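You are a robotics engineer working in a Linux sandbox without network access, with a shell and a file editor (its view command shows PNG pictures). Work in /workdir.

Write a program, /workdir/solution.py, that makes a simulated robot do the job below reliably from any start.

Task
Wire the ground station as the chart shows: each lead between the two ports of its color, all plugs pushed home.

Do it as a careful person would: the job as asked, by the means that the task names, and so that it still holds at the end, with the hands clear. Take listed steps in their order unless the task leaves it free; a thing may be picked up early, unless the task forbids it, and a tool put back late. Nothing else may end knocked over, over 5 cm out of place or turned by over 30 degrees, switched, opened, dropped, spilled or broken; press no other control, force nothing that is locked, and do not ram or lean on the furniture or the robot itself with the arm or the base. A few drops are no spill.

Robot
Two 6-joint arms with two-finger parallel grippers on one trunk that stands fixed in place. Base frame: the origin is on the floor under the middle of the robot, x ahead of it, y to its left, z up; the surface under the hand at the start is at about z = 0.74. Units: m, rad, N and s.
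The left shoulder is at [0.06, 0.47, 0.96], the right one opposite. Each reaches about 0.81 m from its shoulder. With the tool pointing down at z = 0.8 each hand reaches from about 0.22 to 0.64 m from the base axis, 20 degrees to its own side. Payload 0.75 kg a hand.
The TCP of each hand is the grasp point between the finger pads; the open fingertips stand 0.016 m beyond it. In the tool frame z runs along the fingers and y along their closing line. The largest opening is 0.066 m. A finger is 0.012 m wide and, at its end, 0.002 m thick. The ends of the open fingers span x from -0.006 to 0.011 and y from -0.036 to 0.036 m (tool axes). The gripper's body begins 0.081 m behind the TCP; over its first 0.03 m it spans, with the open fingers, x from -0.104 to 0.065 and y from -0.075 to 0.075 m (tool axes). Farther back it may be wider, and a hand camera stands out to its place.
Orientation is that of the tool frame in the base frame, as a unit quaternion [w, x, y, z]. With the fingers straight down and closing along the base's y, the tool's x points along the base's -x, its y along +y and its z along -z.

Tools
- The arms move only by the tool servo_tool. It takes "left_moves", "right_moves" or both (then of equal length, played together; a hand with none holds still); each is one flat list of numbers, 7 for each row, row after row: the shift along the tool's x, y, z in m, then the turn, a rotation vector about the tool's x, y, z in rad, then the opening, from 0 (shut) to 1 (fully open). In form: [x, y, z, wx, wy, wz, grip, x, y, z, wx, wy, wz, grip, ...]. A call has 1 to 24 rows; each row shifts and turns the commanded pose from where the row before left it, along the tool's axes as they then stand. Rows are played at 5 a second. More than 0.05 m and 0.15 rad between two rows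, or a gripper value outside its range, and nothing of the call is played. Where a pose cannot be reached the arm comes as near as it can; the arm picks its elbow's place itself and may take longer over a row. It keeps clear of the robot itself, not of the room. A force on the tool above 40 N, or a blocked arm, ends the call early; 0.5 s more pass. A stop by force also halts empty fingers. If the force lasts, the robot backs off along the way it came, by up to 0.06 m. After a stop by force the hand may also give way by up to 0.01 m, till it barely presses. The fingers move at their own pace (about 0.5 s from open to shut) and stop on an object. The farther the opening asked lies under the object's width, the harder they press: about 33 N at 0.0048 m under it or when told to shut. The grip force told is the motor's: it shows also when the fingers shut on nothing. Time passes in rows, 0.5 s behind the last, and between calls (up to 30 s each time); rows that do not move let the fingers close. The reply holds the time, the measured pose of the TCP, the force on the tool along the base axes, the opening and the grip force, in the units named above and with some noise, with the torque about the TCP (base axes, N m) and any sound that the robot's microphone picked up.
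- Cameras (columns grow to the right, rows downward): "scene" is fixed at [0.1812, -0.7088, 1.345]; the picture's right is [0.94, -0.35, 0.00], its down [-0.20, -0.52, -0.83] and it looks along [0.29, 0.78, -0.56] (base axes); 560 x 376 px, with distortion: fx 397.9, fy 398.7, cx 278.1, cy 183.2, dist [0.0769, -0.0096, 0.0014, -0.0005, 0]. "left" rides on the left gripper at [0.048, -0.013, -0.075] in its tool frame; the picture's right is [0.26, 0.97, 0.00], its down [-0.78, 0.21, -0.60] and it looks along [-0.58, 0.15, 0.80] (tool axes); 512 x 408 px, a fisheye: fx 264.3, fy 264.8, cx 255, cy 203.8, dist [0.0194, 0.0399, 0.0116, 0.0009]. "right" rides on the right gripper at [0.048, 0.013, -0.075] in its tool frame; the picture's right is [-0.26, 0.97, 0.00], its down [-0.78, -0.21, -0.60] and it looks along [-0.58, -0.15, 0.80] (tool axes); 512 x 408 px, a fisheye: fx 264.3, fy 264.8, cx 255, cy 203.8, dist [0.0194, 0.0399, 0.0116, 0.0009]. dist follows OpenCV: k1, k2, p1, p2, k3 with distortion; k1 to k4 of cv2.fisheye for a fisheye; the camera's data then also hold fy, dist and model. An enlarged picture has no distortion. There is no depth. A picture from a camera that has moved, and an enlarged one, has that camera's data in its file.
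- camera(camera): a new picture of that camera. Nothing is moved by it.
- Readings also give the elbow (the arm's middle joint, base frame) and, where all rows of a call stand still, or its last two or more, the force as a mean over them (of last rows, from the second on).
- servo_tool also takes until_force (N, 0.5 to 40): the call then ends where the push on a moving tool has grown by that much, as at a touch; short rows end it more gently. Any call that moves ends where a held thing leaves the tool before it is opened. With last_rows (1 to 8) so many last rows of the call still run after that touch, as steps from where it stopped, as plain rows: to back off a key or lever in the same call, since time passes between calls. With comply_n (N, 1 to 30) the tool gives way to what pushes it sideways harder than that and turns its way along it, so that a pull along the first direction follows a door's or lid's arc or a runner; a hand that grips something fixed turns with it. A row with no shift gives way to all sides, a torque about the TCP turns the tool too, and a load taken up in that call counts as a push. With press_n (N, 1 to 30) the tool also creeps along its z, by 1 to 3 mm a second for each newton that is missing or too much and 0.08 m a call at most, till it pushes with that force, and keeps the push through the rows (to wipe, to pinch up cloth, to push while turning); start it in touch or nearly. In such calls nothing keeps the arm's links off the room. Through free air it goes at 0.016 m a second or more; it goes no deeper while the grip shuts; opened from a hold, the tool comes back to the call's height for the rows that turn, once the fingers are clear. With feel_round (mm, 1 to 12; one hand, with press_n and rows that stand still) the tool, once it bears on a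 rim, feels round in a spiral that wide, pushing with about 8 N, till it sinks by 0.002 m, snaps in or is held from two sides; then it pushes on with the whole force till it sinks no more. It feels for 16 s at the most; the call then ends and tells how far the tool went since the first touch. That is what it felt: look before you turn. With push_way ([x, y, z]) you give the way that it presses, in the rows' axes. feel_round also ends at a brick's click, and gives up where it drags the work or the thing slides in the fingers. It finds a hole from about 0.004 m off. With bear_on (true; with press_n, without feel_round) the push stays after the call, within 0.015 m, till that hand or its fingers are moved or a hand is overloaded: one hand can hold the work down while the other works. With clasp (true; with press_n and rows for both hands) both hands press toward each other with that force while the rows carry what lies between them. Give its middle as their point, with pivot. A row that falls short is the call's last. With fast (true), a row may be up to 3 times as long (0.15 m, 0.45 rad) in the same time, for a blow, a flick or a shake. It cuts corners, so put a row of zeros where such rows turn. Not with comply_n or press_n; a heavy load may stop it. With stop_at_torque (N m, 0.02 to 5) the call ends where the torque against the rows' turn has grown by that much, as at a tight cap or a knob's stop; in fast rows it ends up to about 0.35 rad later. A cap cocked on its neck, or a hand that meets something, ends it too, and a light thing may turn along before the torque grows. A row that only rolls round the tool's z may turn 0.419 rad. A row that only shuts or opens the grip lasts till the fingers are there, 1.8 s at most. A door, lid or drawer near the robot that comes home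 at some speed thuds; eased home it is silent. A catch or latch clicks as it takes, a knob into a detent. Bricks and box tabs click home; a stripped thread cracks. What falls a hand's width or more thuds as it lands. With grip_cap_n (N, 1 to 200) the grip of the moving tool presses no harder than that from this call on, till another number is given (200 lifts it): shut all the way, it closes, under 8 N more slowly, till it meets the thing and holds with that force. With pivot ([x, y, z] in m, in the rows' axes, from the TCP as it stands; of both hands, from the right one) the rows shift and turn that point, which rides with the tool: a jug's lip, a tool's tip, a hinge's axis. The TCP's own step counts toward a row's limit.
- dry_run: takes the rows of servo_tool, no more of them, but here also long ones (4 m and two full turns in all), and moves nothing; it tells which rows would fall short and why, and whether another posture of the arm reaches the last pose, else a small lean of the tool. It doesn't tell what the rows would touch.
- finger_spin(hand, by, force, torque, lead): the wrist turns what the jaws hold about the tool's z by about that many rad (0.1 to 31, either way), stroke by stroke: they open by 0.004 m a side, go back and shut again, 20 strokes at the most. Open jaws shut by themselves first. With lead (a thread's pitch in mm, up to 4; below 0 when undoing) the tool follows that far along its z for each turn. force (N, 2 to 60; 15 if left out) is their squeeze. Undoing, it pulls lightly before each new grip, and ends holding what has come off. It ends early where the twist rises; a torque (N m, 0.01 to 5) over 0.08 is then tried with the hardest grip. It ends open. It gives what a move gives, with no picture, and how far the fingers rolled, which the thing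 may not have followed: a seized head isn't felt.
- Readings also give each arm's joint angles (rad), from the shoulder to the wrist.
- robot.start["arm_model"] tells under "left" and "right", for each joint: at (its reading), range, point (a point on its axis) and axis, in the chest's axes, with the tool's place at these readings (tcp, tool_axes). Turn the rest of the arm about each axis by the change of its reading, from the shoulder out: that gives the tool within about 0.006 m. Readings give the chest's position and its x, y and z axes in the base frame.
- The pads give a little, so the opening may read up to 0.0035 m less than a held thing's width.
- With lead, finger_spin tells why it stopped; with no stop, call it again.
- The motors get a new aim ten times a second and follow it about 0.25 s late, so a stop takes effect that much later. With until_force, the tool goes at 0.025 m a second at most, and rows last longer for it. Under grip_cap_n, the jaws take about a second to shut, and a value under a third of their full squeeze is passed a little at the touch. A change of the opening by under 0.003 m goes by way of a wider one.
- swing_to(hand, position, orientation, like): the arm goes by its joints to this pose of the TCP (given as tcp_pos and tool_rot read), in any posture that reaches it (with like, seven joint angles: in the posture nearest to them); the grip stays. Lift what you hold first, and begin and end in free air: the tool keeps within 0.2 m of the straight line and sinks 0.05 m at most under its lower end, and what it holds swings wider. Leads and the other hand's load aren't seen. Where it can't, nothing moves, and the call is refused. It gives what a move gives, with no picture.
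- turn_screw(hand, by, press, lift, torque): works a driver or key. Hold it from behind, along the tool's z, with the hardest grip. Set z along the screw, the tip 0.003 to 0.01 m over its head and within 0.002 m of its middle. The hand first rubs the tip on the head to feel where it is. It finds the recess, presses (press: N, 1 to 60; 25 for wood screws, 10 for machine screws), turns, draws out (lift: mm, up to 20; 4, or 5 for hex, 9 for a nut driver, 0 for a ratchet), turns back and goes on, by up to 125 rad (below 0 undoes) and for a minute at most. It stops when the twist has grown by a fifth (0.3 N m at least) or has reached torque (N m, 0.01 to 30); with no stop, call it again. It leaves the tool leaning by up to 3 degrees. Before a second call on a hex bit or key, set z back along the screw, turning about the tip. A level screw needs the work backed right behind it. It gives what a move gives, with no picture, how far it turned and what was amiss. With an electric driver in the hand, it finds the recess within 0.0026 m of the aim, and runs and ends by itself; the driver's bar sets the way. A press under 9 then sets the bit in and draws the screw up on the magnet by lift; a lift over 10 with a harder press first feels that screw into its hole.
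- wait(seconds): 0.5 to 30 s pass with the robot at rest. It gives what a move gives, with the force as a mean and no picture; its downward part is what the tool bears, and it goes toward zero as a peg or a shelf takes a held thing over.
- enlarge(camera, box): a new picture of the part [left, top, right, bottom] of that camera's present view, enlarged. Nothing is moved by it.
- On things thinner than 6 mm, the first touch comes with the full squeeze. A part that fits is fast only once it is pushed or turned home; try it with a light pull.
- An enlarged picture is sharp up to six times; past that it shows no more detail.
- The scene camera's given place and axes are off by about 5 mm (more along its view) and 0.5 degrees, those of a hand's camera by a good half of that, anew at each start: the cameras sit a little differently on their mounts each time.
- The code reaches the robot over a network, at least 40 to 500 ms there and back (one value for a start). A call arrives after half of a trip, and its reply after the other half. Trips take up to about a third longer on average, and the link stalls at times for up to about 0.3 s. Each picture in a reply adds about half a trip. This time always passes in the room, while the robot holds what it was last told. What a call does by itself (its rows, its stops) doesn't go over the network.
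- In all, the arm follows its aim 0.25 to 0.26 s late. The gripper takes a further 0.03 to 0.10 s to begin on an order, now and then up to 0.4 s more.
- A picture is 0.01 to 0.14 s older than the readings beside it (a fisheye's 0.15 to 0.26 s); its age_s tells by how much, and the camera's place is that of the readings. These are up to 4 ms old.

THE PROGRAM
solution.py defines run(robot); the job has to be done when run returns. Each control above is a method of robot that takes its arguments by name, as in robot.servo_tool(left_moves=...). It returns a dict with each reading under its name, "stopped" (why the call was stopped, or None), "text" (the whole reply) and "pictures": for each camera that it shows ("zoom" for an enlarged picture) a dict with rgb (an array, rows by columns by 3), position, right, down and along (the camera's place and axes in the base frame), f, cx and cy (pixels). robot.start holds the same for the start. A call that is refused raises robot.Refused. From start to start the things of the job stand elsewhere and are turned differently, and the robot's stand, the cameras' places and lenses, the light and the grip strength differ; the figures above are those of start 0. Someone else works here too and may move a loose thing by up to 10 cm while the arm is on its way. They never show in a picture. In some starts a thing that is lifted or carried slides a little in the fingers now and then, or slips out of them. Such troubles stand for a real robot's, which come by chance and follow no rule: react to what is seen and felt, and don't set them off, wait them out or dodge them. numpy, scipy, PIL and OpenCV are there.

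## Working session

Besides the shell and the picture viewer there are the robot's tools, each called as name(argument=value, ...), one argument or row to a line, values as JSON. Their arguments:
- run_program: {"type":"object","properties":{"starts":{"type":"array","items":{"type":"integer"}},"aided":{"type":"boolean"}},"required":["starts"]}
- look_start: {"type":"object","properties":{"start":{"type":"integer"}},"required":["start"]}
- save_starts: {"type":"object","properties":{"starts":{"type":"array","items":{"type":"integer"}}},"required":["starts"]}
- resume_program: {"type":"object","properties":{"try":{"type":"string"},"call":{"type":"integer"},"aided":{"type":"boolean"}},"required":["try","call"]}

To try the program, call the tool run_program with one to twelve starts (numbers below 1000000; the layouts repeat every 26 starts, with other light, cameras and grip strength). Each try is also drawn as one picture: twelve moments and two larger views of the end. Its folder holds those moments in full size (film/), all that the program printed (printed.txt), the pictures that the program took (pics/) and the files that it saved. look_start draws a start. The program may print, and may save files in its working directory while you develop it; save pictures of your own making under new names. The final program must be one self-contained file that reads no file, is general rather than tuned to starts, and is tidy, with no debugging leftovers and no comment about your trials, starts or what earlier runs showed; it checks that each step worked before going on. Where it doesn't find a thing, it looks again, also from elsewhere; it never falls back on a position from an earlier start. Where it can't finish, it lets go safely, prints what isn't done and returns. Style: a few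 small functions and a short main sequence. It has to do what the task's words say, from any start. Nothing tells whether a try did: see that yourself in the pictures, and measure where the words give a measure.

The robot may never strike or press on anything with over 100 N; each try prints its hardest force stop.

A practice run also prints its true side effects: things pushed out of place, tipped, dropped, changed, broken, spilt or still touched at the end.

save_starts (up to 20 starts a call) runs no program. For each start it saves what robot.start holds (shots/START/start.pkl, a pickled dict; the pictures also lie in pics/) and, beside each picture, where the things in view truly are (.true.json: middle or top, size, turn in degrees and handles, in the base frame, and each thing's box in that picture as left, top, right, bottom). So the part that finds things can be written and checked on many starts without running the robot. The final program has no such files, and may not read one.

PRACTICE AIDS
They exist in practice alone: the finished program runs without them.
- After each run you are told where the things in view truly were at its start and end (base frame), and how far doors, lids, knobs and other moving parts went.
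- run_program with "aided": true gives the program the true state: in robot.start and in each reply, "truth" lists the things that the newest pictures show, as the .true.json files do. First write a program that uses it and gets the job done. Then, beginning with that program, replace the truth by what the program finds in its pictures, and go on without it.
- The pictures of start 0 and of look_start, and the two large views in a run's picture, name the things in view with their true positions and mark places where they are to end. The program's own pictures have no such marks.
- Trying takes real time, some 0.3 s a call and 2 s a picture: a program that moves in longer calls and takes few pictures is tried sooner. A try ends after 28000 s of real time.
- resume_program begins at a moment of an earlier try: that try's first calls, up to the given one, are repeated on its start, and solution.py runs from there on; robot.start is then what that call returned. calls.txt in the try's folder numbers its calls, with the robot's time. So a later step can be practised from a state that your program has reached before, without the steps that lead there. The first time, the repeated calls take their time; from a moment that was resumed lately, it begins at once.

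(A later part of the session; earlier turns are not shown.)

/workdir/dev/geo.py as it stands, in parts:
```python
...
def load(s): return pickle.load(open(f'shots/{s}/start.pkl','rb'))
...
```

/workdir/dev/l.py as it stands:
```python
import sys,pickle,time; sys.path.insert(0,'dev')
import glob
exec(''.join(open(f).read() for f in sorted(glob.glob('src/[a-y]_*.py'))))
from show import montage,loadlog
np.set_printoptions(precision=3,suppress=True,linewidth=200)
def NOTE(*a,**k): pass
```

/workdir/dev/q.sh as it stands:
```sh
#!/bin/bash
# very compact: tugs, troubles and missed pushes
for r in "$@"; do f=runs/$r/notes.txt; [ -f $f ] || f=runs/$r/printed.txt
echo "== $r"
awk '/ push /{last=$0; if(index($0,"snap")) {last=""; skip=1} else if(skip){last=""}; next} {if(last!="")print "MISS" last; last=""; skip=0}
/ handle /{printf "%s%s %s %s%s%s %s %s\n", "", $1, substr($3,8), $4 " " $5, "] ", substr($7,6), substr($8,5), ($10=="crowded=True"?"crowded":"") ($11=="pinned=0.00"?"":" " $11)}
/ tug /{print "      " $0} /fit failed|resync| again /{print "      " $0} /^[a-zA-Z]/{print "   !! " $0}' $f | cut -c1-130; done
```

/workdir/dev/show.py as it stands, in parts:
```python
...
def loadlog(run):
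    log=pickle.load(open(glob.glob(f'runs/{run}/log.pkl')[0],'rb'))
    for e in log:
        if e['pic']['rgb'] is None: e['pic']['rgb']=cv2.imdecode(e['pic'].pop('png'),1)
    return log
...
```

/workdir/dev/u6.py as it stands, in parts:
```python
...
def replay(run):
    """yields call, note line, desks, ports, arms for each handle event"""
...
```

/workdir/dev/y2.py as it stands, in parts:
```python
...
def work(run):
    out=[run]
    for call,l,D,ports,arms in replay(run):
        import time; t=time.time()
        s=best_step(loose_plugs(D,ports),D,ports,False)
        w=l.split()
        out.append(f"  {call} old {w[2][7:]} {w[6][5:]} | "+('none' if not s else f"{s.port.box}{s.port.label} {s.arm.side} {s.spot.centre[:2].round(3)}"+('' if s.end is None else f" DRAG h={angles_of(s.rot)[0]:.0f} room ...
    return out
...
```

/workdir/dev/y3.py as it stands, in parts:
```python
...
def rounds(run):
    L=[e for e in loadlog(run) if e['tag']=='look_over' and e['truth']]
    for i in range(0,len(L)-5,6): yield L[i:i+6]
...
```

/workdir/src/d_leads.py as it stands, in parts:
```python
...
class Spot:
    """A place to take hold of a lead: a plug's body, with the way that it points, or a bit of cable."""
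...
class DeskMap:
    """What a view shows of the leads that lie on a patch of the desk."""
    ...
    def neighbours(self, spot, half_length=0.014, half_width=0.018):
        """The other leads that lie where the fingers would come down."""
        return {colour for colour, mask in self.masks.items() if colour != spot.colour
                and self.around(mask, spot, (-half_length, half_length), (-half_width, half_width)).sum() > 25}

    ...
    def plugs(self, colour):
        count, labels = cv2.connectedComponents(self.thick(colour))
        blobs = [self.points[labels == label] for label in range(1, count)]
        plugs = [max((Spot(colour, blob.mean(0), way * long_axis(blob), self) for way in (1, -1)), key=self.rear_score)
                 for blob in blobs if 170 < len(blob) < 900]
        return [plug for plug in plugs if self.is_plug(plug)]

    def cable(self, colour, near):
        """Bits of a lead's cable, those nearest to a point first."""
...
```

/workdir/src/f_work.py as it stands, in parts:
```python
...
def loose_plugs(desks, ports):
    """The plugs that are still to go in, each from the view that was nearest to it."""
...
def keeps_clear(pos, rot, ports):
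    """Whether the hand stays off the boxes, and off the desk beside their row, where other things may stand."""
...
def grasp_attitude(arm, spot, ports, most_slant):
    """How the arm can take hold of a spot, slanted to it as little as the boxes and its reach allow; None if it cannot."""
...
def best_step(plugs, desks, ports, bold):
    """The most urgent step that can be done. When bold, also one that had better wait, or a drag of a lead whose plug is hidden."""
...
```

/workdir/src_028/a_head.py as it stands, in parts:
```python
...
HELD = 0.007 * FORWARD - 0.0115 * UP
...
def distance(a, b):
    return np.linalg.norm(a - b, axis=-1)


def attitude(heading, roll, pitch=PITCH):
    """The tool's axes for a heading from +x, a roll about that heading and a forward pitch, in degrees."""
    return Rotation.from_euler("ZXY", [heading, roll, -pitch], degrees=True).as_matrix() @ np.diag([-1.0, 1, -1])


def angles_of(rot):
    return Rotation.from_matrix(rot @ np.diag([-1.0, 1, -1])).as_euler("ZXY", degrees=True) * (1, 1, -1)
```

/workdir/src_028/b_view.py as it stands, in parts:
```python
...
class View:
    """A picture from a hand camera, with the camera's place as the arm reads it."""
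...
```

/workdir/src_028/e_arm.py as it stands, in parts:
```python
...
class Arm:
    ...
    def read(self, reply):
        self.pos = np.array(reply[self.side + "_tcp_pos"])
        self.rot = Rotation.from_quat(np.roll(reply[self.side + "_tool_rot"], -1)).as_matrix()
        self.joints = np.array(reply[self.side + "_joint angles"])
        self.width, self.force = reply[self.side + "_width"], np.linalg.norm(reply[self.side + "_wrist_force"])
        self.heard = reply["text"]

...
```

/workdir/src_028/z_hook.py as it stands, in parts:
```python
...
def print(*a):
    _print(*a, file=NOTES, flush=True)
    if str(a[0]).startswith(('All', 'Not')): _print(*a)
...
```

View /workdir/v/g.png

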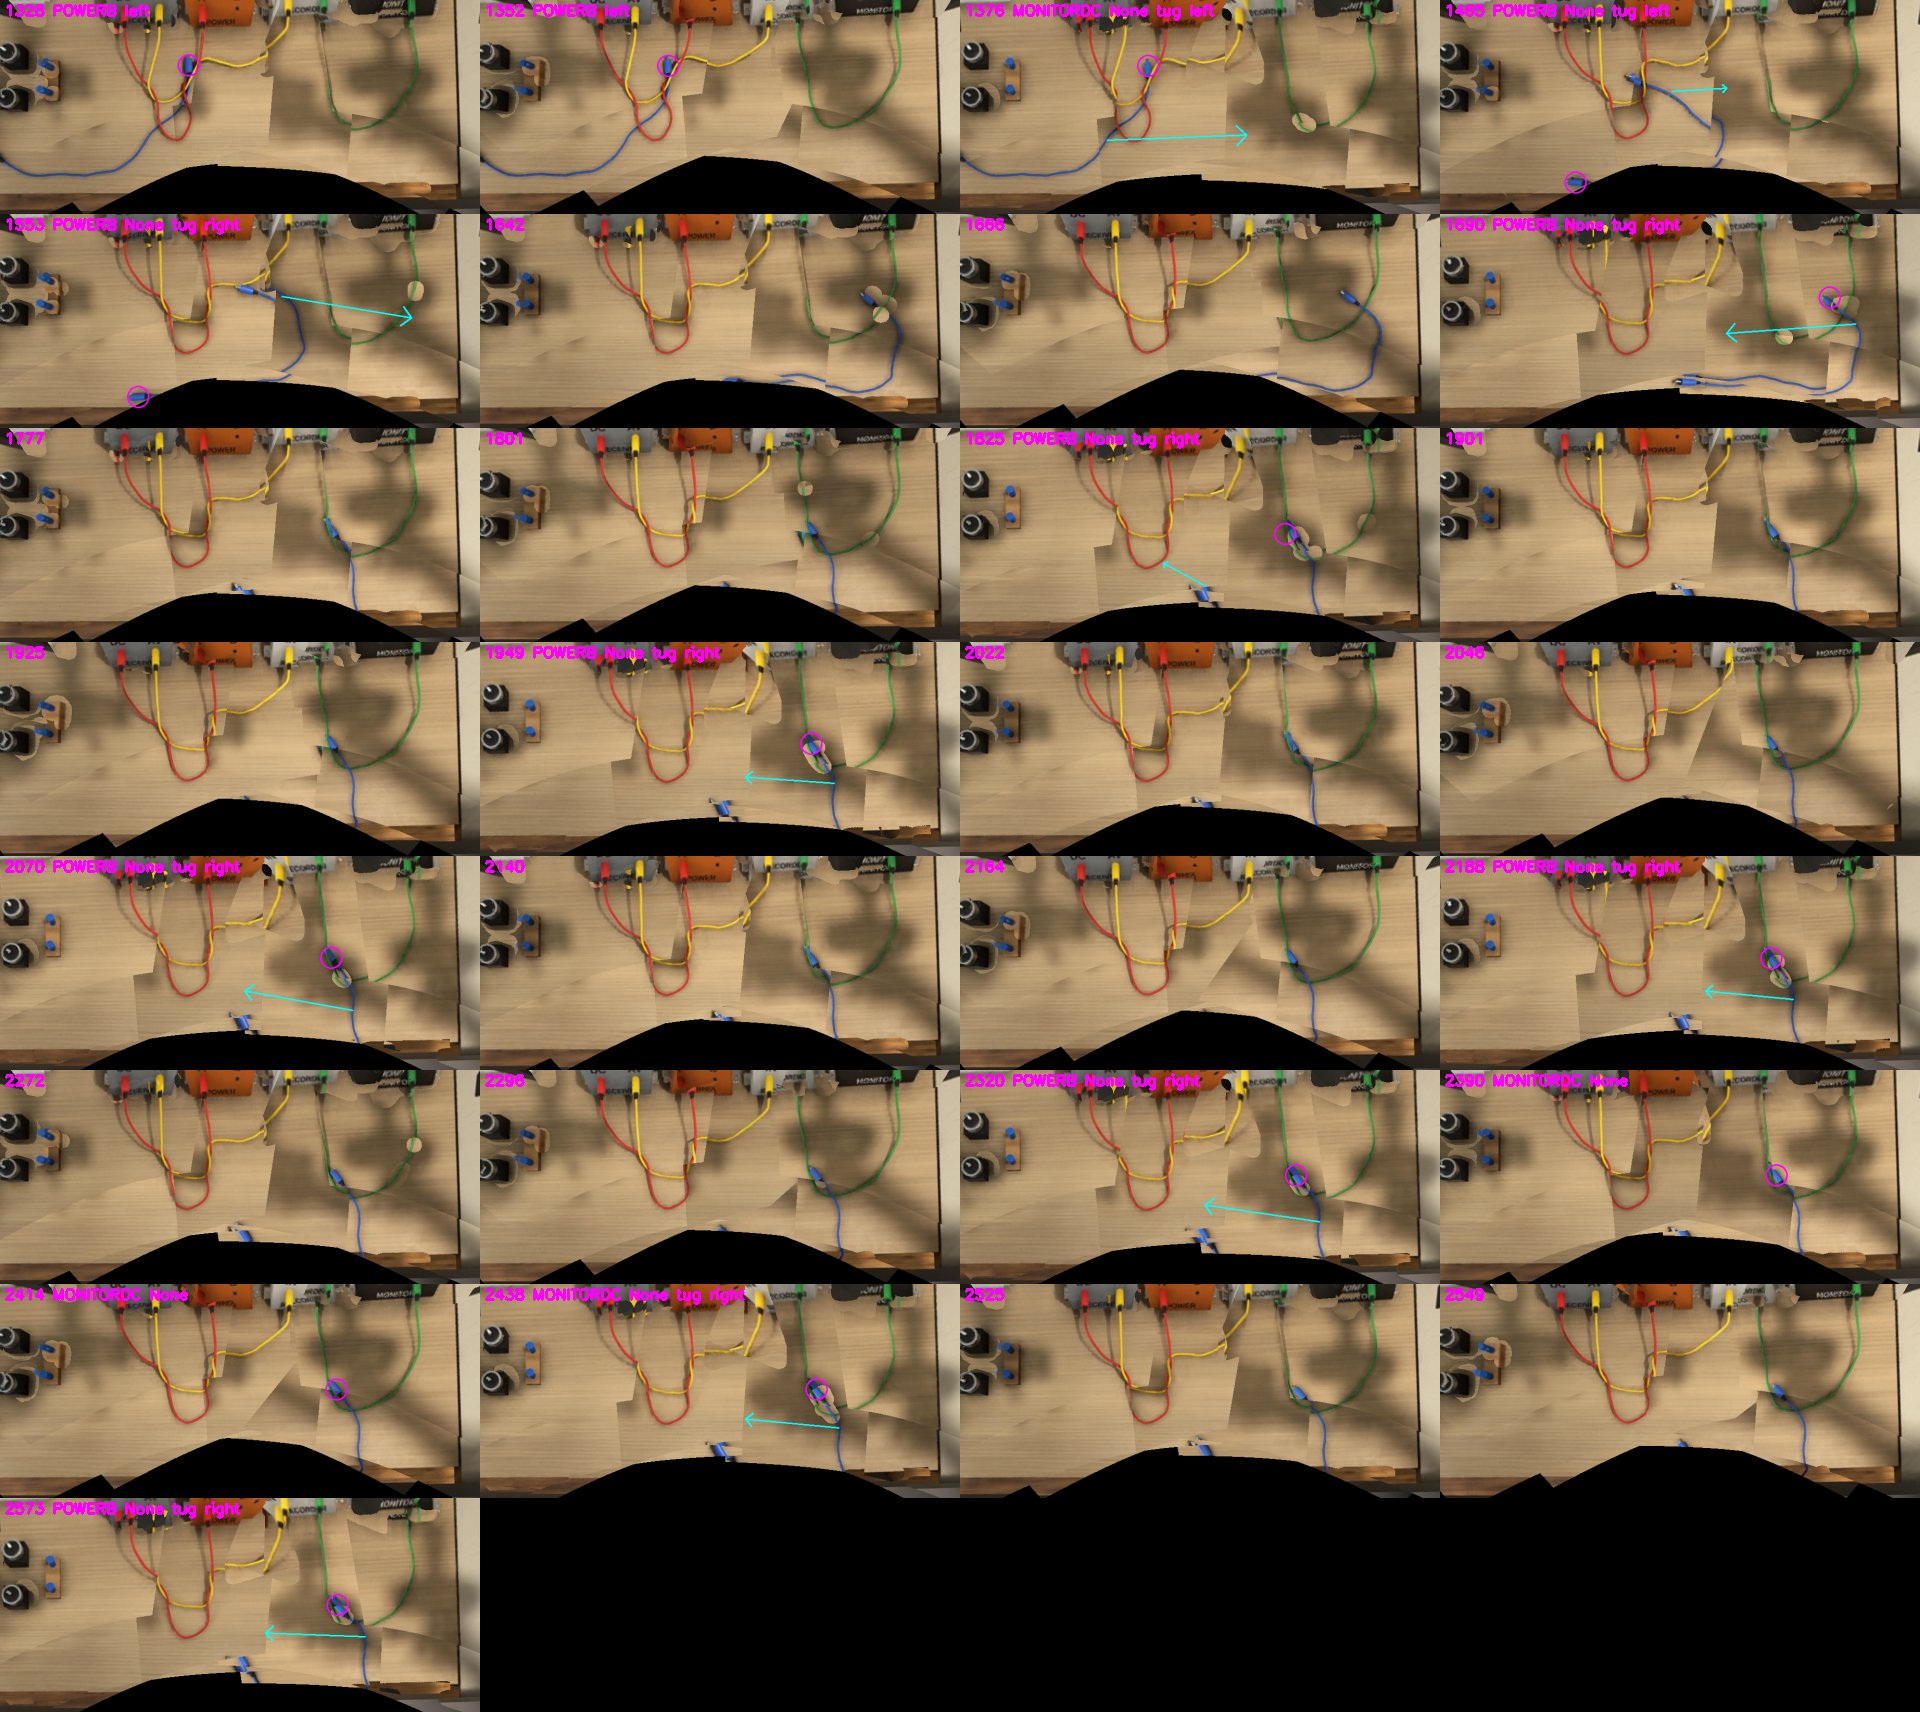

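```bash
cd /workdir && awk '$1>=1950 && $1<=1990 || /reach/' runs/029_start189/notes.txt | head -30 | cut -c1-200; cat > dev/z5.py <<'E'
exec(open('dev/l.py').read())
run,lo,hi=sys.argv[1],int(sys.argv[2]),int(sys.argv[3])
for e in loadlog(run):
    if lo<=e['call']<=hi and e['tag']!='look_over': print(e['call'],e['tag'],e['side'],e['pos'],angles_of(e['rot']))
E
python3 dev/z5.py 029_start189 1950 2470; sed -n 1952,1972p runs/029_start189/calls.txt; sed -n 1,60p dev/u6.py
```

```text
1952 plugs seen=1 free=2
1952 handle colour=blue at=[0.364 -0.126 0.746] port=POWERB arm=None bold=True crowded=False pinned=0.02 near=green
1952 plan cost=0.34 n=573
1952 tug arm=right at=[0.288 -0.170 0.746] angles=[-2.9 0.0 30.0] end=[0.300 -0.000 0.746] room=26.00
the right arm did not get through: out of reach
1969   fit q=0.91 tool=[4.2 -0.9 -42.8] yaw_pitch=[0.1 2.1] w=66.00 true=([0.517, 0.27, 0.78], 92.0, 91)
1969 seated port=RECEIVERDC off=[-3.1 0.6 -1.6]
1969 label score=0.93 rise=[0.0 0.2 -0.6]
1974   fit q=0.80 tool=[6.1 -5.8 -44.5] yaw_pitch=[2.3 0.6] w=66.00 true=([0.519, 0.21, 0.78], -89.0, 90)
1974 seated port=RECEIVERAV off=[-0.5 -1.8 -3.8]
1974 label score=0.84 rise=[-0.0 0.0 0.2]
1979   fit q=0.87 tool=[1.7 -6.0 -42.1] yaw_pitch=[2.8 3.6] w=66.00 true=([0.516, 0.114, 0.78], 90.0, 91)
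1979 seated port=POWERA off=[-4.2 -2.1 -1.8]
1979 label score=0.88 rise=[0.0 0.6 -0.8]
1984   fit q=0.82 tool=[-4.2 -5.6 -40.9] yaw_pitch=[-0.9 1.4] w=66.00 true=([0.519, -0.04, 0.78], -91.0, 90)
1984 seated port=RECORDERIN off=[-9.6 -4.6 -2.6]
1984 label score=0.90 rise=[0.0 0.0 0.0]
the right arm did not get through: out of reach
the right arm did not get through: out of reach
the right arm did not get through: out of reach
the right arm did not get through: out of reach
the right arm did not get through: out of reach
the right arm did not get through: out of reach
the right arm did not get through: out of reach
the right arm did not get through: out of reach
the right arm did not get through: out of reach
the right arm did not get through: out of reach
1955 hover right [ 0.284 -0.172  0.829] [-3.279  0.157 29.681]
1959 drag right [ 0.284 -0.164  0.801] [146.715   0.333  30.641]
1969 inspect left [0.506 0.271 0.833] [ 1.101  7.529 28.73 ]
1974 inspect left [0.506 0.214 0.833] [-0.083  8.9   28.791]
1979 inspect left [0.51  0.129 0.832] [ 1.804 -2.7   28.225]
1984 inspect left [ 0.519 -0.014  0.828] [  1.688 -16.389  27.464]
1992 inspect right [ 0.502 -0.113  0.821] [ 1.32   7.947 28.638]
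1997 inspect right [ 0.501 -0.271  0.824] [ 2.739 -5.266 27.223]
2077 hover right [ 0.309 -0.203  0.846] [141.004   0.058  30.735]
2087 inspect left [0.506 0.273 0.833] [ 1.235  7.615 28.628]
2092 inspect left [0.505 0.214 0.833] [ 0.123  8.848 28.584]
2097 inspect left [0.509 0.129 0.833] [ 1.746 -2.451 28.341]
2102 inspect left [ 0.52  -0.013  0.829] [  1.803 -16.416  27.447]
2110 inspect right [ 0.501 -0.111  0.824] [ 2.031  7.891 28.826]
2115 inspect right [ 0.5   -0.27   0.823] [ 3.164 -5.386 27.673]
2194 hover right [ 0.281 -0.171  0.82 ] [-2.2   -0.245 29.801]
2197 drag right [ 0.282 -0.165  0.793] [-2.229 -0.353 29.914]
2200 drag right [ 0.281 -0.164  0.778] [-4.594 -0.314 29.949]
2219 inspect left [0.506 0.273 0.833] [ 1.285  7.839 28.523]
2224 inspect left [0.505 0.215 0.833] [ 0.103  8.735 28.694]
2229 inspect left [0.511 0.129 0.833] [ 2.087 -2.528 27.971]
2234 inspect left [ 0.52  -0.013  0.829] [  1.528 -16.47   27.599]
2242 inspect right [ 0.496 -0.103  0.826] [ 3.216  7.939 28.658]
2247 inspect right [ 0.499 -0.263  0.828] [ 4.651 -4.669 27.27 ]
2327 hover right [ 0.314 -0.209  0.851] [148.918   0.155  30.394]
2337 inspect left [0.508 0.273 0.834] [ 1.109  7.649 28.397]
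2342 inspect left [0.507 0.215 0.833] [-0.233  8.928 28.305]
2347 inspect left [0.511 0.13  0.832] [ 1.728 -2.555 27.867]
2352 inspect left [ 0.52  -0.011  0.829] [  1.677 -16.502  27.352]
2360 inspect right [ 0.501 -0.113  0.823] [ 1.346  7.586 28.635]
2365 inspect right [ 0.5   -0.272  0.826] [ 2.856 -5.193 27.692]
2444 hover right [ 0.278 -0.183  0.821] [ 3.078 -0.466 29.895]
2447 drag right [ 0.278 -0.176  0.792] [-1.455 -0.559 30.025]
2450 drag right [ 0.278 -0.175  0.778] [-2.539 -0.624 30.032]
1952 2178.9 s servo_tool
1953 2181.7 s servo_tool
1954 2182.6 s servo_tool
1955 2182.8 s camera
1956 2188.5 s servo_tool
1957 2190.3 s servo_tool
1958 2191.2 s servo_tool
1959 2191.4 s camera
1960 2197.1 s servo_tool
1961 2202.4 s servo_tool
1962 2203.3 s servo_tool
1963 2204.6 s servo_tool
1964 2205.6 s servo_tool
1965 2210.5 s servo_tool
1966 2212.4 s servo_tool
1967 2213.8 s servo_tool
1968 2214.7 s servo_tool
1969 2214.9 s enlarge
1970 2216.2 s servo_tool
1971 2217.3 s servo_tool
1972 2218.7 s servo_tool
exec(open('dev/t1.py').read().split("if __name__")[0])
import glob,os,re
from multiprocessing import Pool
def replay(run):
    """yields call, note line, desks, ports, arms for each handle event"""
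    s=int(run.split('start')[1]); arms,ports,T,off=setup(s%26); log=loadlog(run)
    f=f'runs/{run}/notes.txt' if os.path.exists(f'runs/{run}/notes.txt') else f'runs/{run}/printed.txt'
    lines=open(f).read().split('\n')
    for l in lines:
        m=re.search(r' box box=(\w+) arm=(\w+) score=\S+ seen=\[(.*?)\]',l)
        if m:
            c=np.array([float(x) for x in m[3].split()])
            for p,d in zip([p for p in ports if p.box==m[1]],(0.03,-0.03)): p.place=np.array([c[0],c[1]+d,0.78])
    for p in ports:
        p.views={}
        for arm in arms:
            rot = plugging_attitude(arm, p.box, p.place)
            if arm.reaches(p.place - BODY_LENGTH / 2 * X - rot @ HELD, rot): p.views[arm]=(p.place,np.eye(3),rot)
    for l in lines:
        w=l.split()
        if len(w)>2 and w[1]=='seated':
            [p for p in ports if 'port='+p.box+p.label==w[2]][0].filled='None' not in l
        if len(w)>2 and w[1]=='handle':
            call=int(w[0]); D={a:[] for a in arms}
            for e in log:
                if e['tag']=='look_over' and call-26<=e['call']<=call:
                    D[arms[e['side']=='right']].append(DeskMap(View(e['pic'],e['balance'],e['shift']),np.array([ports[0].place[0]-0.17,e['pos'][1]]),(0.21,0.24)))
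            yield call,l,D,ports,arms
def work(run):
    out=[]
    for call,l,D,ports,arms in replay(run):
        for pl in loose_plugs(D,ports):
            port=port_for(pl,ports); n=pinned_length(pl,port,ports)
            if n:
                d=plan_tug(D,pl,port,ports) if 'port='+port.box+port.label in l else 0
                out.append(f"{run} {call} {pl.colour} {pl.centre} {port.box}{port.label} {n:.3f} {d and (d[0].side,d[1].centre,angles_of(d[2]),d[3])}")
    return out
if __name__=='__main__':
    with Pool(2) as p:
        for o in p.imap(work,[os.path.basename(r) for r in sorted(glob.glob('runs/02[12]_*'))]):
            for l in o: print(l)
```

```bash
cd /workdir && dev/q.sh 029_start156 029_start162; python3 dev/w1.py 029_start156 0 800 3 640
```

```text
== 029_start156
101 red at=[0.481 0.357] RECEIVERDC None 
       101 tug arm=left at=[0.480 0.310 0.746] angles=[60.7 0.0 30.0] end=[0.390 0.280 0.747] room=26.00
153 red at=[0.410 0.322] RECEIVERDC left 
226 red at=[0.373 -0.135] POWERA left 
   !! the red lead did not lie to hand where it had been seen
274 red at=[0.373 -0.134] POWERA left 
   !! the red lead did not lie to hand where it had been seen
322 yellow at=[0.415 0.240] RECEIVERAV left crowded
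       322 tug arm=left at=[0.423 0.124 0.746] angles=[-75.8 0.0 30.0] end=[0.360 0.080 0.746] room=26.00
381 yellow at=[0.411 0.189] RECEIVERAV left crowded
       381 tug arm=left at=[0.376 0.148 0.746] angles=[52.5 0.0 30.0] end=[0.300 0.200 0.747] room=26.00
   !! the yellow lead did not lie to hand where it had been seen
429 yellow at=[0.411 0.189] RECEIVERAV left crowded
       429 tug arm=left at=[0.363 0.118 0.746] angles=[-104.8 0.0 30.0] end=[0.390 -0.000 0.747] room=26.00
   !! the yellow lead did not lie to hand where it had been seen
477 yellow at=[0.411 0.189] RECEIVERAV left 
       477 tug arm=left at=[0.373 0.145 0.746] angles=[-120.5 0.0 30.0] end=[0.390 0.080 0.747] room=26.00
   !! the yellow lead did not lie to hand where it had been seen
525 yellow at=[0.411 0.189] RECEIVERAV left 
606 yellow at=[0.460 -0.197] RECORDERIN right 
684 red at=[0.365 -0.105] POWERA left 
       684 tug arm=right at=[0.360 -0.048 0.746] angles=[94.9 0.0 30.0] end=[0.390 -0.000 0.747] room=26.00
760 red at=[0.417 -0.074] POWERA left 
844 blue at=[0.312 -0.274] MONITORDC right 
924 blue at=[0.314 0.185] POWERB left 
1001 green at=[0.268 -0.183] MONITORAV right 
1082 green at=[0.290 0.118] RECORDEROUT right 
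   !! All eight plugs are home.
== 029_start162
101 yellow at=[0.511 0.225] RECEIVERAV None 
       101 tug arm=left at=[0.495 0.161 0.746] angles=[39.9 0.0 30.0] end=[0.330 0.160 0.747] room=26.00
154 red at=[0.497 0.341] RECEIVERDC None 
       154 tug arm=left at=[0.475 0.269 0.746] angles=[63.5 0.0 30.0] end=[0.360 0.240 0.747] room=26.00
204 yellow at=[0.382 0.214] RECEIVERAV left 
   !! the yellow plug sits badly in the fingers
264 red at=[0.381 0.314] RECEIVERDC left 
348 yellow at=[0.373 0.213] RECEIVERAV left crowded
       348 tug arm=left at=[0.356 0.168 0.747] angles=[66.9 0.0 30.0] end=[0.300 0.120 0.747] room=16.00
   !! the yellow lead did not lie to hand where it had been seen
396 red at=[0.365 -0.128] POWERA left 
482 yellow at=[0.371 0.239] RECEIVERAV left crowded
       482 tug arm=right at=[0.468 0.034 0.746] angles=[73.1 0.0 30.0] end=[0.420 -0.040 0.746] room=26.00
   !! the fingers missed the yellow lead
545 blue at=[0.331 -0.163] MONITORDC right 
622 blue at=[0.313 0.224] POWERB left 
699 yellow at=[0.411 -0.147] RECORDERIN right 
779 yellow at=[0.540 -0.006] RECEIVERAV None 
779 yellow at=[0.303 0.267] RECEIVERAV left 
857 green at=[0.273 -0.191] MONITORAV right 
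937 green at=[0.286 0.149] RECORDEROUT right 
   !! All eight plugs are home.
```

View /workdir/v/g.png

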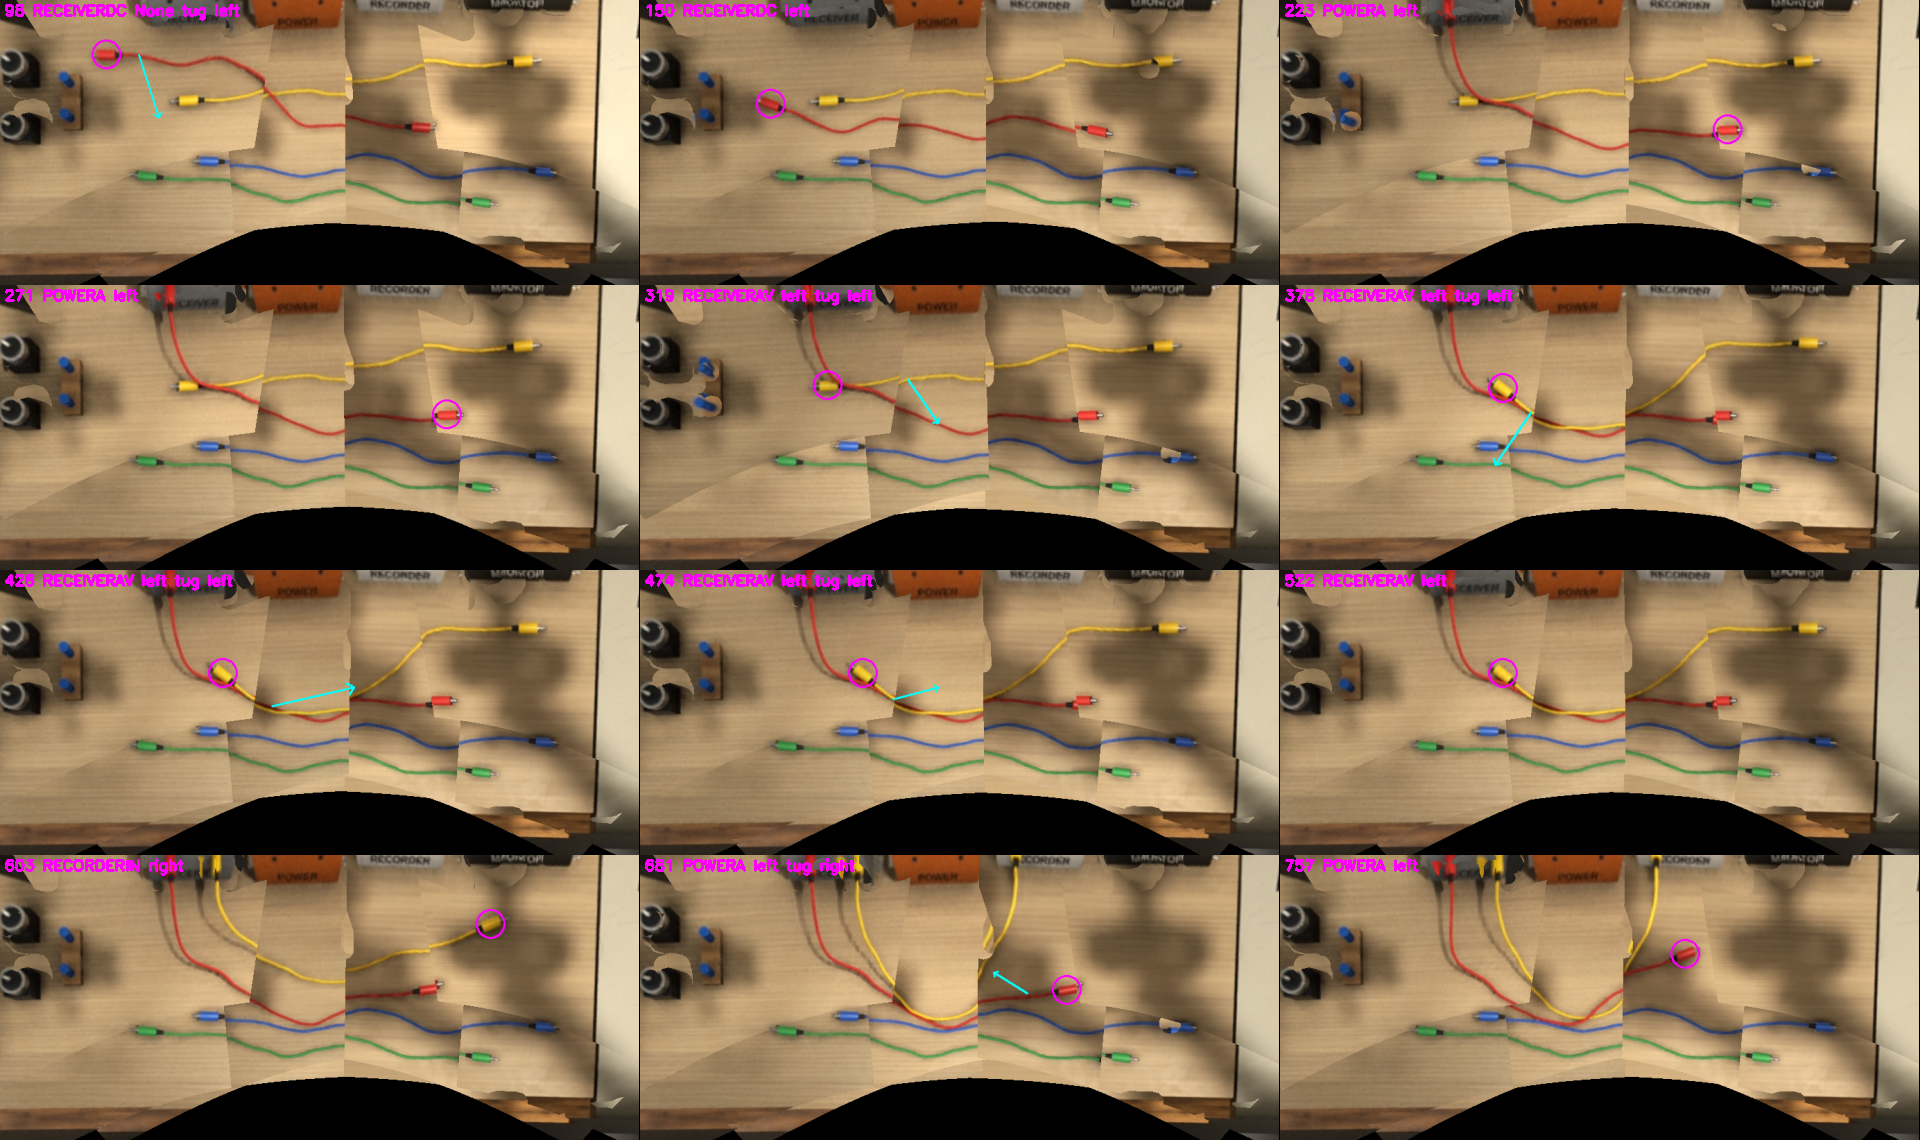

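```bash
cd /workdir && cat > dev/z6.py <<'E'
# why did hover fail?  z6.py RUN...
exec(open('dev/u6.py').read().split("def work")[0])
from collections import Counter
def work(run):
    out=[]; log=loadlog(run); lines=open(f'runs/{run}/notes.txt').read().split('\n')
    for call,l,D,ports,arms in replay(run):
        i=lines.index(l); j=i+1
        while j<len(lines) and lines[j].split()[1:2] in (['plan'],['tug']): j+=1
        if j>=len(lines) or 'did not lie to hand where' not in lines[j]: continue
        tug=next((x for x in lines[i:j] if ' tug ' in x),None)
        colour=l.split()[2][7:]
        at=np.array([float(x) for x in re.findall(r'\[(.*?)\]',tug or l)[0].split()])
        H=[e for e in log if e['tag']=='hover' and call<e['call']<=call+20][:4]
        why=[]
        for e in H:
            arm=arms[e['side']=='right']; d=DeskMap(View(e['pic'],e['balance'],e['shift']),at,(0.14,0.14))
            if tug:
                spot=Spot(colour,at,X)
                bits=[b for b in d.cable(colour,at) if distance(b.centre,at)<0.055]
                free=[b for b in bits if not d.neighbours(b,0.02,0.011)]
                far=[b for b in free if all(distance(p.place,b.centre)>0.17 for p in ports if p.filled and p.colour==colour)]
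                why.append(f'{len(bits)}/{len(free)}/{len(far)}')
            else:
                P=d.plugs(colour)
                if not P: why.append('unseen'); continue
                p=min(P,key=lambda o:distance(o.centre,at))
                rot=attitude(np.degrees(np.arctan2(p.axis[1],p.axis[0])),0); pos=p.centre-rot@HELD
                why.append(f"d={distance(p.centre,at)*1000:.0f},len={np.linalg.norm(pos-0.2*rot[:,2]-arm.shoulder):.3f},clear={keeps_clear(pos,rot,ports)},ok={grasp_attitude(arm,p,ports,40) is not None}")
        out.append(f"{run} {call} {'TUG ' if tug else 'PICK'} {colour} {at[:2]} {H[0]['side'] if H else ''} "+' '.join(why))
    return out
if __name__=='__main__':
    with Pool(3) as p:
        for o in p.imap(work,sys.argv[1:]):
            for l in o: print(l)
E
nproc; python3 dev/z6.py $(ls runs | grep '^02[6-9]_')
```

```text
2
026_start38 793 PICK yellow [0.43  0.245] left unseen unseen unseen unseen
026_start38 902 TUG  yellow [0.402 0.205] left 9/0/0 10/0/0 10/0/0 9/0/0
027_start104 230 PICK red [ 0.372 -0.134] left d=21,len=0.593,clear=True,ok=False d=21,len=0.594,clear=True,ok=False d=19,len=0.589,clear=True,ok=False d=21,len=0.592,clear=True,ok=False
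027_start104 278 PICK red [ 0.372 -0.134] left d=21,len=0.592,clear=True,ok=False d=22,len=0.594,clear=True,ok=False d=20,len=0.590,clear=True,ok=False d=20,len=0.592,clear=True,ok=False
027_start111 333 TUG  red [ 0.356 -0.036] right 21/0/0 12/3/3 21/0/0 8/0/0
027_start111 389 TUG  red [0.367 0.18 ] left 26/0/0 25/0/0 25/0/0 26/0/0
027_start111 445 TUG  red [0.344 0.169] left 26/0/0 25/0/0 28/1/1 24/0/0
027_start111 501 PICK red [0.44  0.203] left d=12,len=0.425,clear=True,ok=False d=11,len=0.420,clear=True,ok=False d=11,len=0.426,clear=True,ok=False d=12,len=0.426,clear=True,ok=False
027_start111 557 PICK red [0.44  0.203] left d=12,len=0.426,clear=True,ok=False d=12,len=0.420,clear=True,ok=False d=11,len=0.428,clear=True,ok=False d=12,len=0.425,clear=True,ok=False
028_start130 230 PICK red [ 0.372 -0.133] left d=21,len=0.592,clear=True,ok=False d=22,len=0.593,clear=True,ok=False d=20,len=0.589,clear=True,ok=False d=21,len=0.592,clear=True,ok=False
028_start130 278 PICK red [ 0.373 -0.133] left d=22,len=0.592,clear=True,ok=False d=22,len=0.593,clear=True,ok=False d=21,len=0.589,clear=True,ok=False d=21,len=0.591,clear=True,ok=False
028_start130 386 TUG  yellow [0.365 0.12 ] left 25/0/0 25/0/0 26/0/0 26/0/0
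028_start130 434 TUG  yellow [0.377 0.147] left 17/0/0 18/0/0 14/0/0 16/0/0
028_start130 482 TUG  yellow [0.365 0.121] left 25/0/0 24/0/0 26/0/0 25/0/0
029_start156 226 PICK red [ 0.373 -0.135] left d=20,len=0.594,clear=True,ok=False d=21,len=0.596,clear=True,ok=False d=19,len=0.591,clear=True,ok=False d=20,len=0.594,clear=True,ok=False
029_start156 274 PICK red [ 0.373 -0.134] left d=21,len=0.594,clear=True,ok=False d=23,len=0.597,clear=True,ok=False d=20,len=0.592,clear=True,ok=False d=21,len=0.594,clear=True,ok=False
029_start156 381 TUG  yellow [0.376 0.148] left 15/0/0 17/0/0 16/0/0 16/0/0
029_start156 429 TUG  yellow [0.363 0.118] left 24/0/0 24/0/0 26/0/0 26/0/0
029_start156 477 TUG  yellow [0.373 0.145] left 18/0/0 18/0/0 18/0/0 17/0/0
029_start162 348 TUG  yellow [0.356 0.168] left 14/0/0 16/0/0 13/0/0 15/0/0
029_start163 651 TUG  blue [0.409 0.169] left 21/0/0 19/0/0 24/0/0 22/0/0
029_start163 757 TUG  blue [0.409 0.168] left 20/0/0 20/0/0 23/0/0 22/0/0
029_start163 1229 TUG  yellow [ 0.505 -0.012] left 36/33/33 31/26/26 35/34/34 24/21/21
029_start163 1292 TUG  yellow [ 0.506 -0.015] left 36/36/36 32/28/28 21/21/21 26/24/24
029_start178 275 PICK yellow [0.429 0.245] left unseen unseen unseen unseen
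029_start178 498 PICK yellow [0.429 0.245] left unseen unseen unseen unseen
029_start178 767 PICK yellow [0.399 0.209] left unseen unseen unseen unseen
029_start178 871 PICK yellow [0.399 0.208] left unseen unseen unseen unseen
029_start178 1559 PICK yellow [ 0.419 -0.067] left unseen unseen unseen unseen
029_start178 1630 PICK yellow [ 0.419 -0.067] left unseen unseen unseen unseen
029_start178 1785 PICK yellow [ 0.414 -0.025] left unseen unseen unseen unseen
029_start178 1880 PICK yellow [ 0.416 -0.021] left unseen unseen unseen unseen
029_start178 2056 PICK yellow [0.381 0.012] left unseen unseen unseen unseen
029_start178 2229 PICK green [0.354 0.211] left unseen unseen unseen unseen
029_start178 2393 PICK yellow [0.383 0.011] left unseen unseen unseen unseen
029_start189 690 TUG  yellow [ 0.508 -0.007] left 28/22/22 33/26/26 23/18/18 36/30/30
029_start189 833 TUG  yellow [ 0.501 -0.005] left 27/23/23 27/26/26 29/24/24 21/16/16
029_start189 1828 TUG  blue [0.256 0.039] right 5/5/5 6/6/6 6/6/6 6/6/6
```

```bash
cd /workdir && cat > dev/z7.py <<'E'
# sweeps: other leads' plugs that moved during a round
exec(open('dev/l.py').read())
import re
from multiprocessing import Pool
def work(run):
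    log=pickle.load(open(f'runs/{run}/log.pkl','rb')); lines=open(f'runs/{run}/notes.txt').read().split('\n'); out=[]
    L=[e for e in log if e['tag']=='look_over']; rounds=[]
    for i in range(0,len(L)-5,6):
        P={}
        for e in L[i:i+6]:
            for t in e['truth'] or []:
                if t['name'].endswith('plug'):
                    c=np.array(t['centre']); l=P.setdefault(t['name'][:-5],[])
                    if all(distance(c,o)>0.02 for o in l): l.append(c)
        rounds.append((L[i+5]['call'],P))
    for (c0,P0),(c1,P1) in zip(rounds,rounds[1:]):
        H=[l for l in lines if l.split()[:1] and l.split()[0].isdigit() and c0<=int(l.split()[0])<=c0+4 and l.split()[1] in('handle','tug')]
        if not H: continue
        h=[l for l in H if ' handle ' in l]
        if not h: continue
        colour=h[-1].split()[2][7:]; tug=' tug ' in H[-1]
        for col in P0:
            if col!=colour and len(P0[col])==2 and len(P1.get(col,[]))==2:
                a,b=P0[col],P1[col]
                d=min((max(distance(a[0],b[k]),distance(a[1],b[1-k])),k) for k in (0,1))
                if d[0]>0.06: out.append(f"{run} L{int(run.split('start')[1])%26} {c0} {'tug ' if tug else 'PLUG'} {colour} {re.findall(r'at=(.*?\])',h[-1])[0]} {re.findall(r'port=(\w+)',h[-1])[0]} moved {col}: "+' '.join(f'{a[i][:2]}->{b[(i+d[1])%2][:2]}' for i in (0,1) if distance(a[i],b[(i+d[1])%2])>0.03))
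    return out
if __name__=='__main__':
    with Pool(2) as p:
        for o in p.imap(work,sys.argv[1:]):
            for l in o: print(l)
E
python3 dev/z7.py $(ls runs | grep '^02[6-9]_')
```

```text
026_start38 L12 179 tug  red [0.519 -0.131 0.747] POWERA moved yellow: [ 0.465 -0.224]->[ 0.43  -0.164]
026_start38 L12 669 tug  blue [0.381 0.115 0.746] POWERB moved yellow: [ 0.443 -0.244]->[ 0.372 -0.226]
026_start64 L12 173 tug  red [0.510 -0.129 0.747] POWERA moved yellow: [ 0.465 -0.224]->[ 0.436 -0.165]
027_start110 L6 413 PLUG yellow [0.398 -0.183 0.746] RECORDERIN moved red: [0.406 0.119]->[0.373 0.171] [ 0.368 -0.205]->[ 0.51  -0.016]
027_start118 L14 634 PLUG red [0.349 -0.215 0.746] POWERA moved blue: [ 0.517 -0.31 ]->[ 0.434 -0.16 ]
028_start130 L0 527 PLUG yellow [0.411 0.187 0.747] RECEIVERAV moved red: [ 0.36  -0.136]->[ 0.339 -0.069]
028_start136 L6 356 PLUG yellow [0.391 -0.170 0.746] RECORDERIN moved red: [0.385 0.119]->[0.35  0.173] [ 0.36  -0.178]->[ 0.469 -0.077]
028_start137 L7 329 tug  red [0.442 0.203 0.746] RECEIVERDC moved blue: [0.345 0.359]->[0.347 0.311] [ 0.417 -0.124]->[ 0.384 -0.182]
028_start137 L7 1613 PLUG red [0.391 -0.052 0.747] RECEIVERDC moved blue: [0.517 0.055]->[0.369 0.354] [ 0.517 -0.21 ]->[ 0.493 -0.087]
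028_start137 L7 1733 tug  blue [0.499 -0.096 0.746] MONITORDC moved red: [0.404 0.11 ]->[0.352 0.072]
028_start137 L7 2051 PLUG blue [0.324 0.181 0.746] POWERB moved red: [0.352 0.072]->[ 0.47  -0.085]
028_start144 L14 1463 PLUG red [0.372 0.139 0.747] RECEIVERDC moved yellow: [0.325 0.083]->[0.362 0.146]
028_start144 L14 1647 tug  red [0.422 0.161 0.747] RECEIVERDC moved yellow: [0.353 0.156]->[0.33  0.047] [ 0.451 -0.314]->[ 0.489 -0.365]
028_start144 L14 1713 PLUG red [0.365 0.098 0.747] RECEIVERDC moved yellow: [0.33  0.047]->[0.36  0.151] [ 0.489 -0.365]->[ 0.462 -0.331]
028_start152 L22 486 PLUG blue [0.308 0.250 0.746] POWERB moved green: [0.331 0.423]->[0.377 0.282] [ 0.345 -0.076]->[ 0.356 -0.173]
029_start137 L7 290 PLUG red [0.407 -0.098 0.747] POWERA moved blue: [0.345 0.359]->[0.347 0.431] [ 0.419 -0.13 ]->[0.516 0.148]
029_start137 L7 290 PLUG red [0.407 -0.098 0.747] POWERA moved yellow: [0.414 0.218]->[0.406 0.294] [ 0.486 -0.267]->[ 0.463 -0.116]
029_start162 L6 393 PLUG red [0.365 -0.128 0.746] POWERA moved yellow: [ 0.387 -0.259]->[ 0.405 -0.134]
029_start163 L7 337 PLUG red [0.399 -0.073 0.747] POWERA moved blue: [0.345 0.359]->[0.356 0.435] [ 0.419 -0.129]->[ 0.469 -0.007]
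029_start163 L7 337 PLUG red [0.399 -0.073 0.747] POWERA moved yellow: [0.414 0.219]->[0.406 0.31 ] [ 0.485 -0.265]->[ 0.484 -0.14 ]
029_start168 L12 173 tug  red [0.508 -0.131 0.747] POWERA moved yellow: [ 0.465 -0.224]->[ 0.434 -0.163]
029_start178 L22 368 PLUG blue [0.312 0.246 0.746] POWERB moved green: [0.331 0.423]->[0.362 0.351] [ 0.344 -0.076]->[ 0.364 -0.147]
029_start178 L22 1304 tug  yellow [0.382 0.192 0.747] RECEIVERAV moved green: [0.369 0.388]->[0.357 0.319] [ 0.364 -0.097]->[ 0.372 -0.179]
029_start189 L7 287 PLUG red [0.397 -0.073 0.747] POWERA moved blue: [0.345 0.359]->[0.36  0.402] [ 0.418 -0.129]->[0.512 0.002]
029_start189 L7 287 PLUG red [0.397 -0.073 0.747] POWERA moved yellow: [0.414 0.219]->[0.401 0.284] [ 0.485 -0.264]->[ 0.491 -0.119]
```

```bash
cd /workdir && cat > dev/z8.py <<'E'
# after the initial drags: what would go next without the 'dragged' bonus
exec(open('dev/u6.py').read().split("def work")[0])
def work(run):
    out=[run+f" L{int(run.split('start')[1])%26}"]
    for call,l,D,ports,arms in replay(run):
        if any(p.filled for p in ports): break
        plugs=loose_plugs(D,ports); s=best_step(plugs,D,ports,False)
        w=l.split()
        out.append(f"  {call} old {w[2][7:]} {w[6][5:]} | "+('none' if not s else f"{s.port.box}{s.port.label} {s.arm.side} {s.spot.centre[:2].round(3)}"+('' if s.end is None else f" DRAG -> {s.end[:2].round(2)}"))+'   '+' '.join(f'{p.colour[0]}({p.centre[0]:.2f},{p.centre[1]:.2f})' for p in sorted(plugs,key=lambda p:(p.colour,-p.centre[1])) if p.colour!='green'))
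    return out
if __name__=='__main__':
    with Pool(2) as p:
        for o in p.imap(work,sys.argv[1:]): print('\n'.join(o))
E
python3 dev/z8.py 029_start156 027_start109 029_start162 029_start163 029_start189 027_start113 026_start36 028_start121 028_start124 028_start125 025_start50 026_start76
```

```text
029_start156 L0
  101 old red RECEIVERDC | RECEIVERDC left [0.478 0.312] DRAG -> [0.39 0.28]   b(0.33,0.21) b(0.31,-0.27) r(0.48,0.36) r(0.38,-0.10) y(0.42,0.24) y(0.47,-0.24)
  153 old red RECEIVERDC | RECEIVERAV left [0.415 0.238]   b(0.33,0.21) b(0.31,-0.27) r(0.41,0.32) r(0.37,-0.15) y(0.42,0.24) y(0.47,-0.24)
027_start109 L5
  155 old yellow RECEIVERAV | RECEIVERAV left [0.482 0.174] DRAG -> [0.36 0.12]   b(0.33,0.32) b(0.32,-0.17) r(0.41,0.32) r(0.49,-0.17) y(0.50,0.22) y(0.39,-0.27)
  209 old yellow RECEIVERAV | RECEIVERDC left [0.41  0.323]   b(0.33,0.32) b(0.32,-0.18) r(0.41,0.32) r(0.49,-0.17) y(0.38,0.16) y(0.40,-0.29)
029_start162 L6
  101 old yellow RECEIVERAV | RECEIVERAV left [0.495 0.16 ] DRAG -> [0.33 0.16]   b(0.37,0.35) b(0.33,-0.17) r(0.50,0.34) r(0.38,-0.16) y(0.51,0.22) y(0.38,-0.27)
  154 old red RECEIVERDC | RECEIVERDC left [0.474 0.268] DRAG -> [0.36 0.24]   b(0.37,0.35) b(0.33,-0.17) r(0.50,0.34) r(0.37,-0.16) y(0.38,0.21) y(0.39,-0.27)
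  204 old yellow RECEIVERAV | MONITORDC right [ 0.332 -0.165]   b(0.37,0.35) b(0.33,-0.17) r(0.38,0.31) r(0.37,-0.17) y(0.38,0.21) y(0.39,-0.27)
  264 old red RECEIVERDC | MONITORDC right [ 0.332 -0.165]   b(0.37,0.35) b(0.33,-0.17) r(0.38,0.31) r(0.37,-0.18) y(0.38,0.21) y(0.39,-0.28)
029_start163 L7
  101 old red RECEIVERDC | RECEIVERDC left [0.477 0.217] DRAG -> [0.39 0.2 ]   b(0.33,0.36) b(0.41,-0.14) r(0.48,0.27) r(0.39,-0.21) y(0.41,0.21) y(0.49,-0.28)
  155 old red RECEIVERDC | RECEIVERDC left [0.406 0.279]   b(0.33,0.36) b(0.41,-0.14) r(0.41,0.28) r(0.39,-0.21) y(0.49,-0.28)
  179 old red RECEIVERDC | RECEIVERDC left [0.404 0.28 ]   b(0.33,0.36) b(0.42,-0.14) r(0.40,0.28) r(0.40,-0.21) y(0.49,-0.28)
  203 old red RECEIVERDC | RECEIVERDC left [0.407 0.274]   b(0.34,0.35) b(0.42,-0.14) r(0.41,0.27) r(0.39,-0.21) y(0.48,-0.28)
029_start189 L7
  101 old red RECEIVERDC | RECEIVERDC left [0.475 0.229] DRAG -> [0.39 0.2 ]   b(0.33,0.36) b(0.41,-0.14) r(0.48,0.27) r(0.39,-0.21) y(0.41,0.22) y(0.49,-0.28)
  156 old red RECEIVERDC | RECEIVERAV left [0.406 0.216]   b(0.33,0.36) b(0.41,-0.14) r(0.39,0.28) r(0.39,-0.21) y(0.41,0.22) y(0.49,-0.28)
027_start113 L9
  101 old yellow RECEIVERAV | RECEIVERAV left [0.481 0.229] DRAG -> [0.39 0.2 ]   b(0.24,0.35) b(0.29,-0.16) r(0.37,0.33) r(0.47,-0.15) y(0.49,0.27) y(0.41,-0.21)
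  155 old yellow RECEIVERAV | RECEIVERDC left [0.366 0.33 ]   b(0.24,0.35) b(0.29,-0.16) r(0.37,0.33) r(0.47,-0.15) y(0.41,0.28) y(0.41,-0.21)
026_start36 L10
  101 old red RECEIVERDC | RECEIVERDC right [0.487 0.049] DRAG -> [0.3  0.04]   b(0.45,0.38) b(0.33,-0.12) r(0.53,0.26) r(0.45,-0.24) y(0.36,0.36) y(0.42,-0.14)
  157 old red RECEIVERDC | RECEIVERDC left [0.486 0.188]   b(0.45,0.38) b(0.33,-0.12) r(0.49,0.19) r(0.46,-0.18) y(0.36,0.36) y(0.41,-0.14)
028_start121 L17
  111 old red RECEIVERDC | RECEIVERDC left [0.499 0.242] DRAG -> [0.39 0.28]   b(0.41,0.35) b(0.31,-0.15) r(0.50,0.29) r(0.37,-0.17) y(0.44,0.25) y(0.41,-0.26)
  164 old red RECEIVERDC | RECEIVERAV left [0.435 0.246]   b(0.41,0.35) b(0.31,-0.15) r(0.42,0.33) r(0.36,-0.17) y(0.43,0.25) y(0.41,-0.25)
028_start124 L20
  101 old red RECEIVERDC | RECEIVERDC left [0.498 0.346] DRAG -> [0.33 0.36]   b(0.33,0.37) b(0.35,-0.14) r(0.52,0.43) r(0.47,-0.07) y(0.46,0.39) y(0.39,-0.11)
  154 old red RECEIVERDC | RECEIVERDC left [0.392 0.435]   b(0.33,0.37) b(0.35,-0.14) r(0.39,0.43) r(0.47,-0.02) y(0.42,0.39) y(0.39,-0.11)
028_start125 L21
  108 old yellow RECEIVERAV | RECEIVERAV left [0.491 0.112] DRAG -> [ 0.39 -0.  ]   b(0.30,0.24) b(0.32,-0.26) r(0.41,0.30) r(0.46,-0.20) y(0.51,0.21) y(0.41,-0.26)
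  161 old yellow RECEIVERAV | RECEIVERAV left [0.472 0.082]   b(0.30,0.24) b(0.32,-0.26) r(0.40,0.25) r(0.46,-0.20) y(0.47,0.08) y(0.42,-0.34)
025_start50 L24
  101 old yellow RECEIVERAV | RECEIVERAV left [0.474 0.305]   b(0.32,0.19) b(0.29,-0.33) r(0.29,0.34) r(0.40,-0.16) y(0.47,0.30) y(0.45,-0.21)
  155 old yellow RECEIVERAV | RECEIVERAV left [0.405 0.273]   b(0.32,0.19) b(0.29,-0.33) r(0.29,0.34) r(0.40,-0.16) y(0.40,0.27) y(0.45,-0.20)
026_start76 L24
  101 old yellow RECEIVERAV | RECEIVERAV left [0.476 0.306]   b(0.32,0.19) b(0.29,-0.33) r(0.29,0.34) r(0.40,-0.16) y(0.48,0.31) y(0.45,-0.21)
  135 old yellow RECEIVERAV | RECEIVERAV left [0.476 0.306]   b(0.32,0.19) b(0.29,-0.33) r(0.29,0.34) r(0.40,-0.16) y(0.48,0.31) y(0.45,-0.21)
  169 old yellow RECORDERIN | RECEIVERAV left [0.476 0.306]   b(0.32,0.19) b(0.29,-0.33) r(0.29,0.34) r(0.40,-0.16) y(0.48,0.31) y(0.45,-0.21)
```

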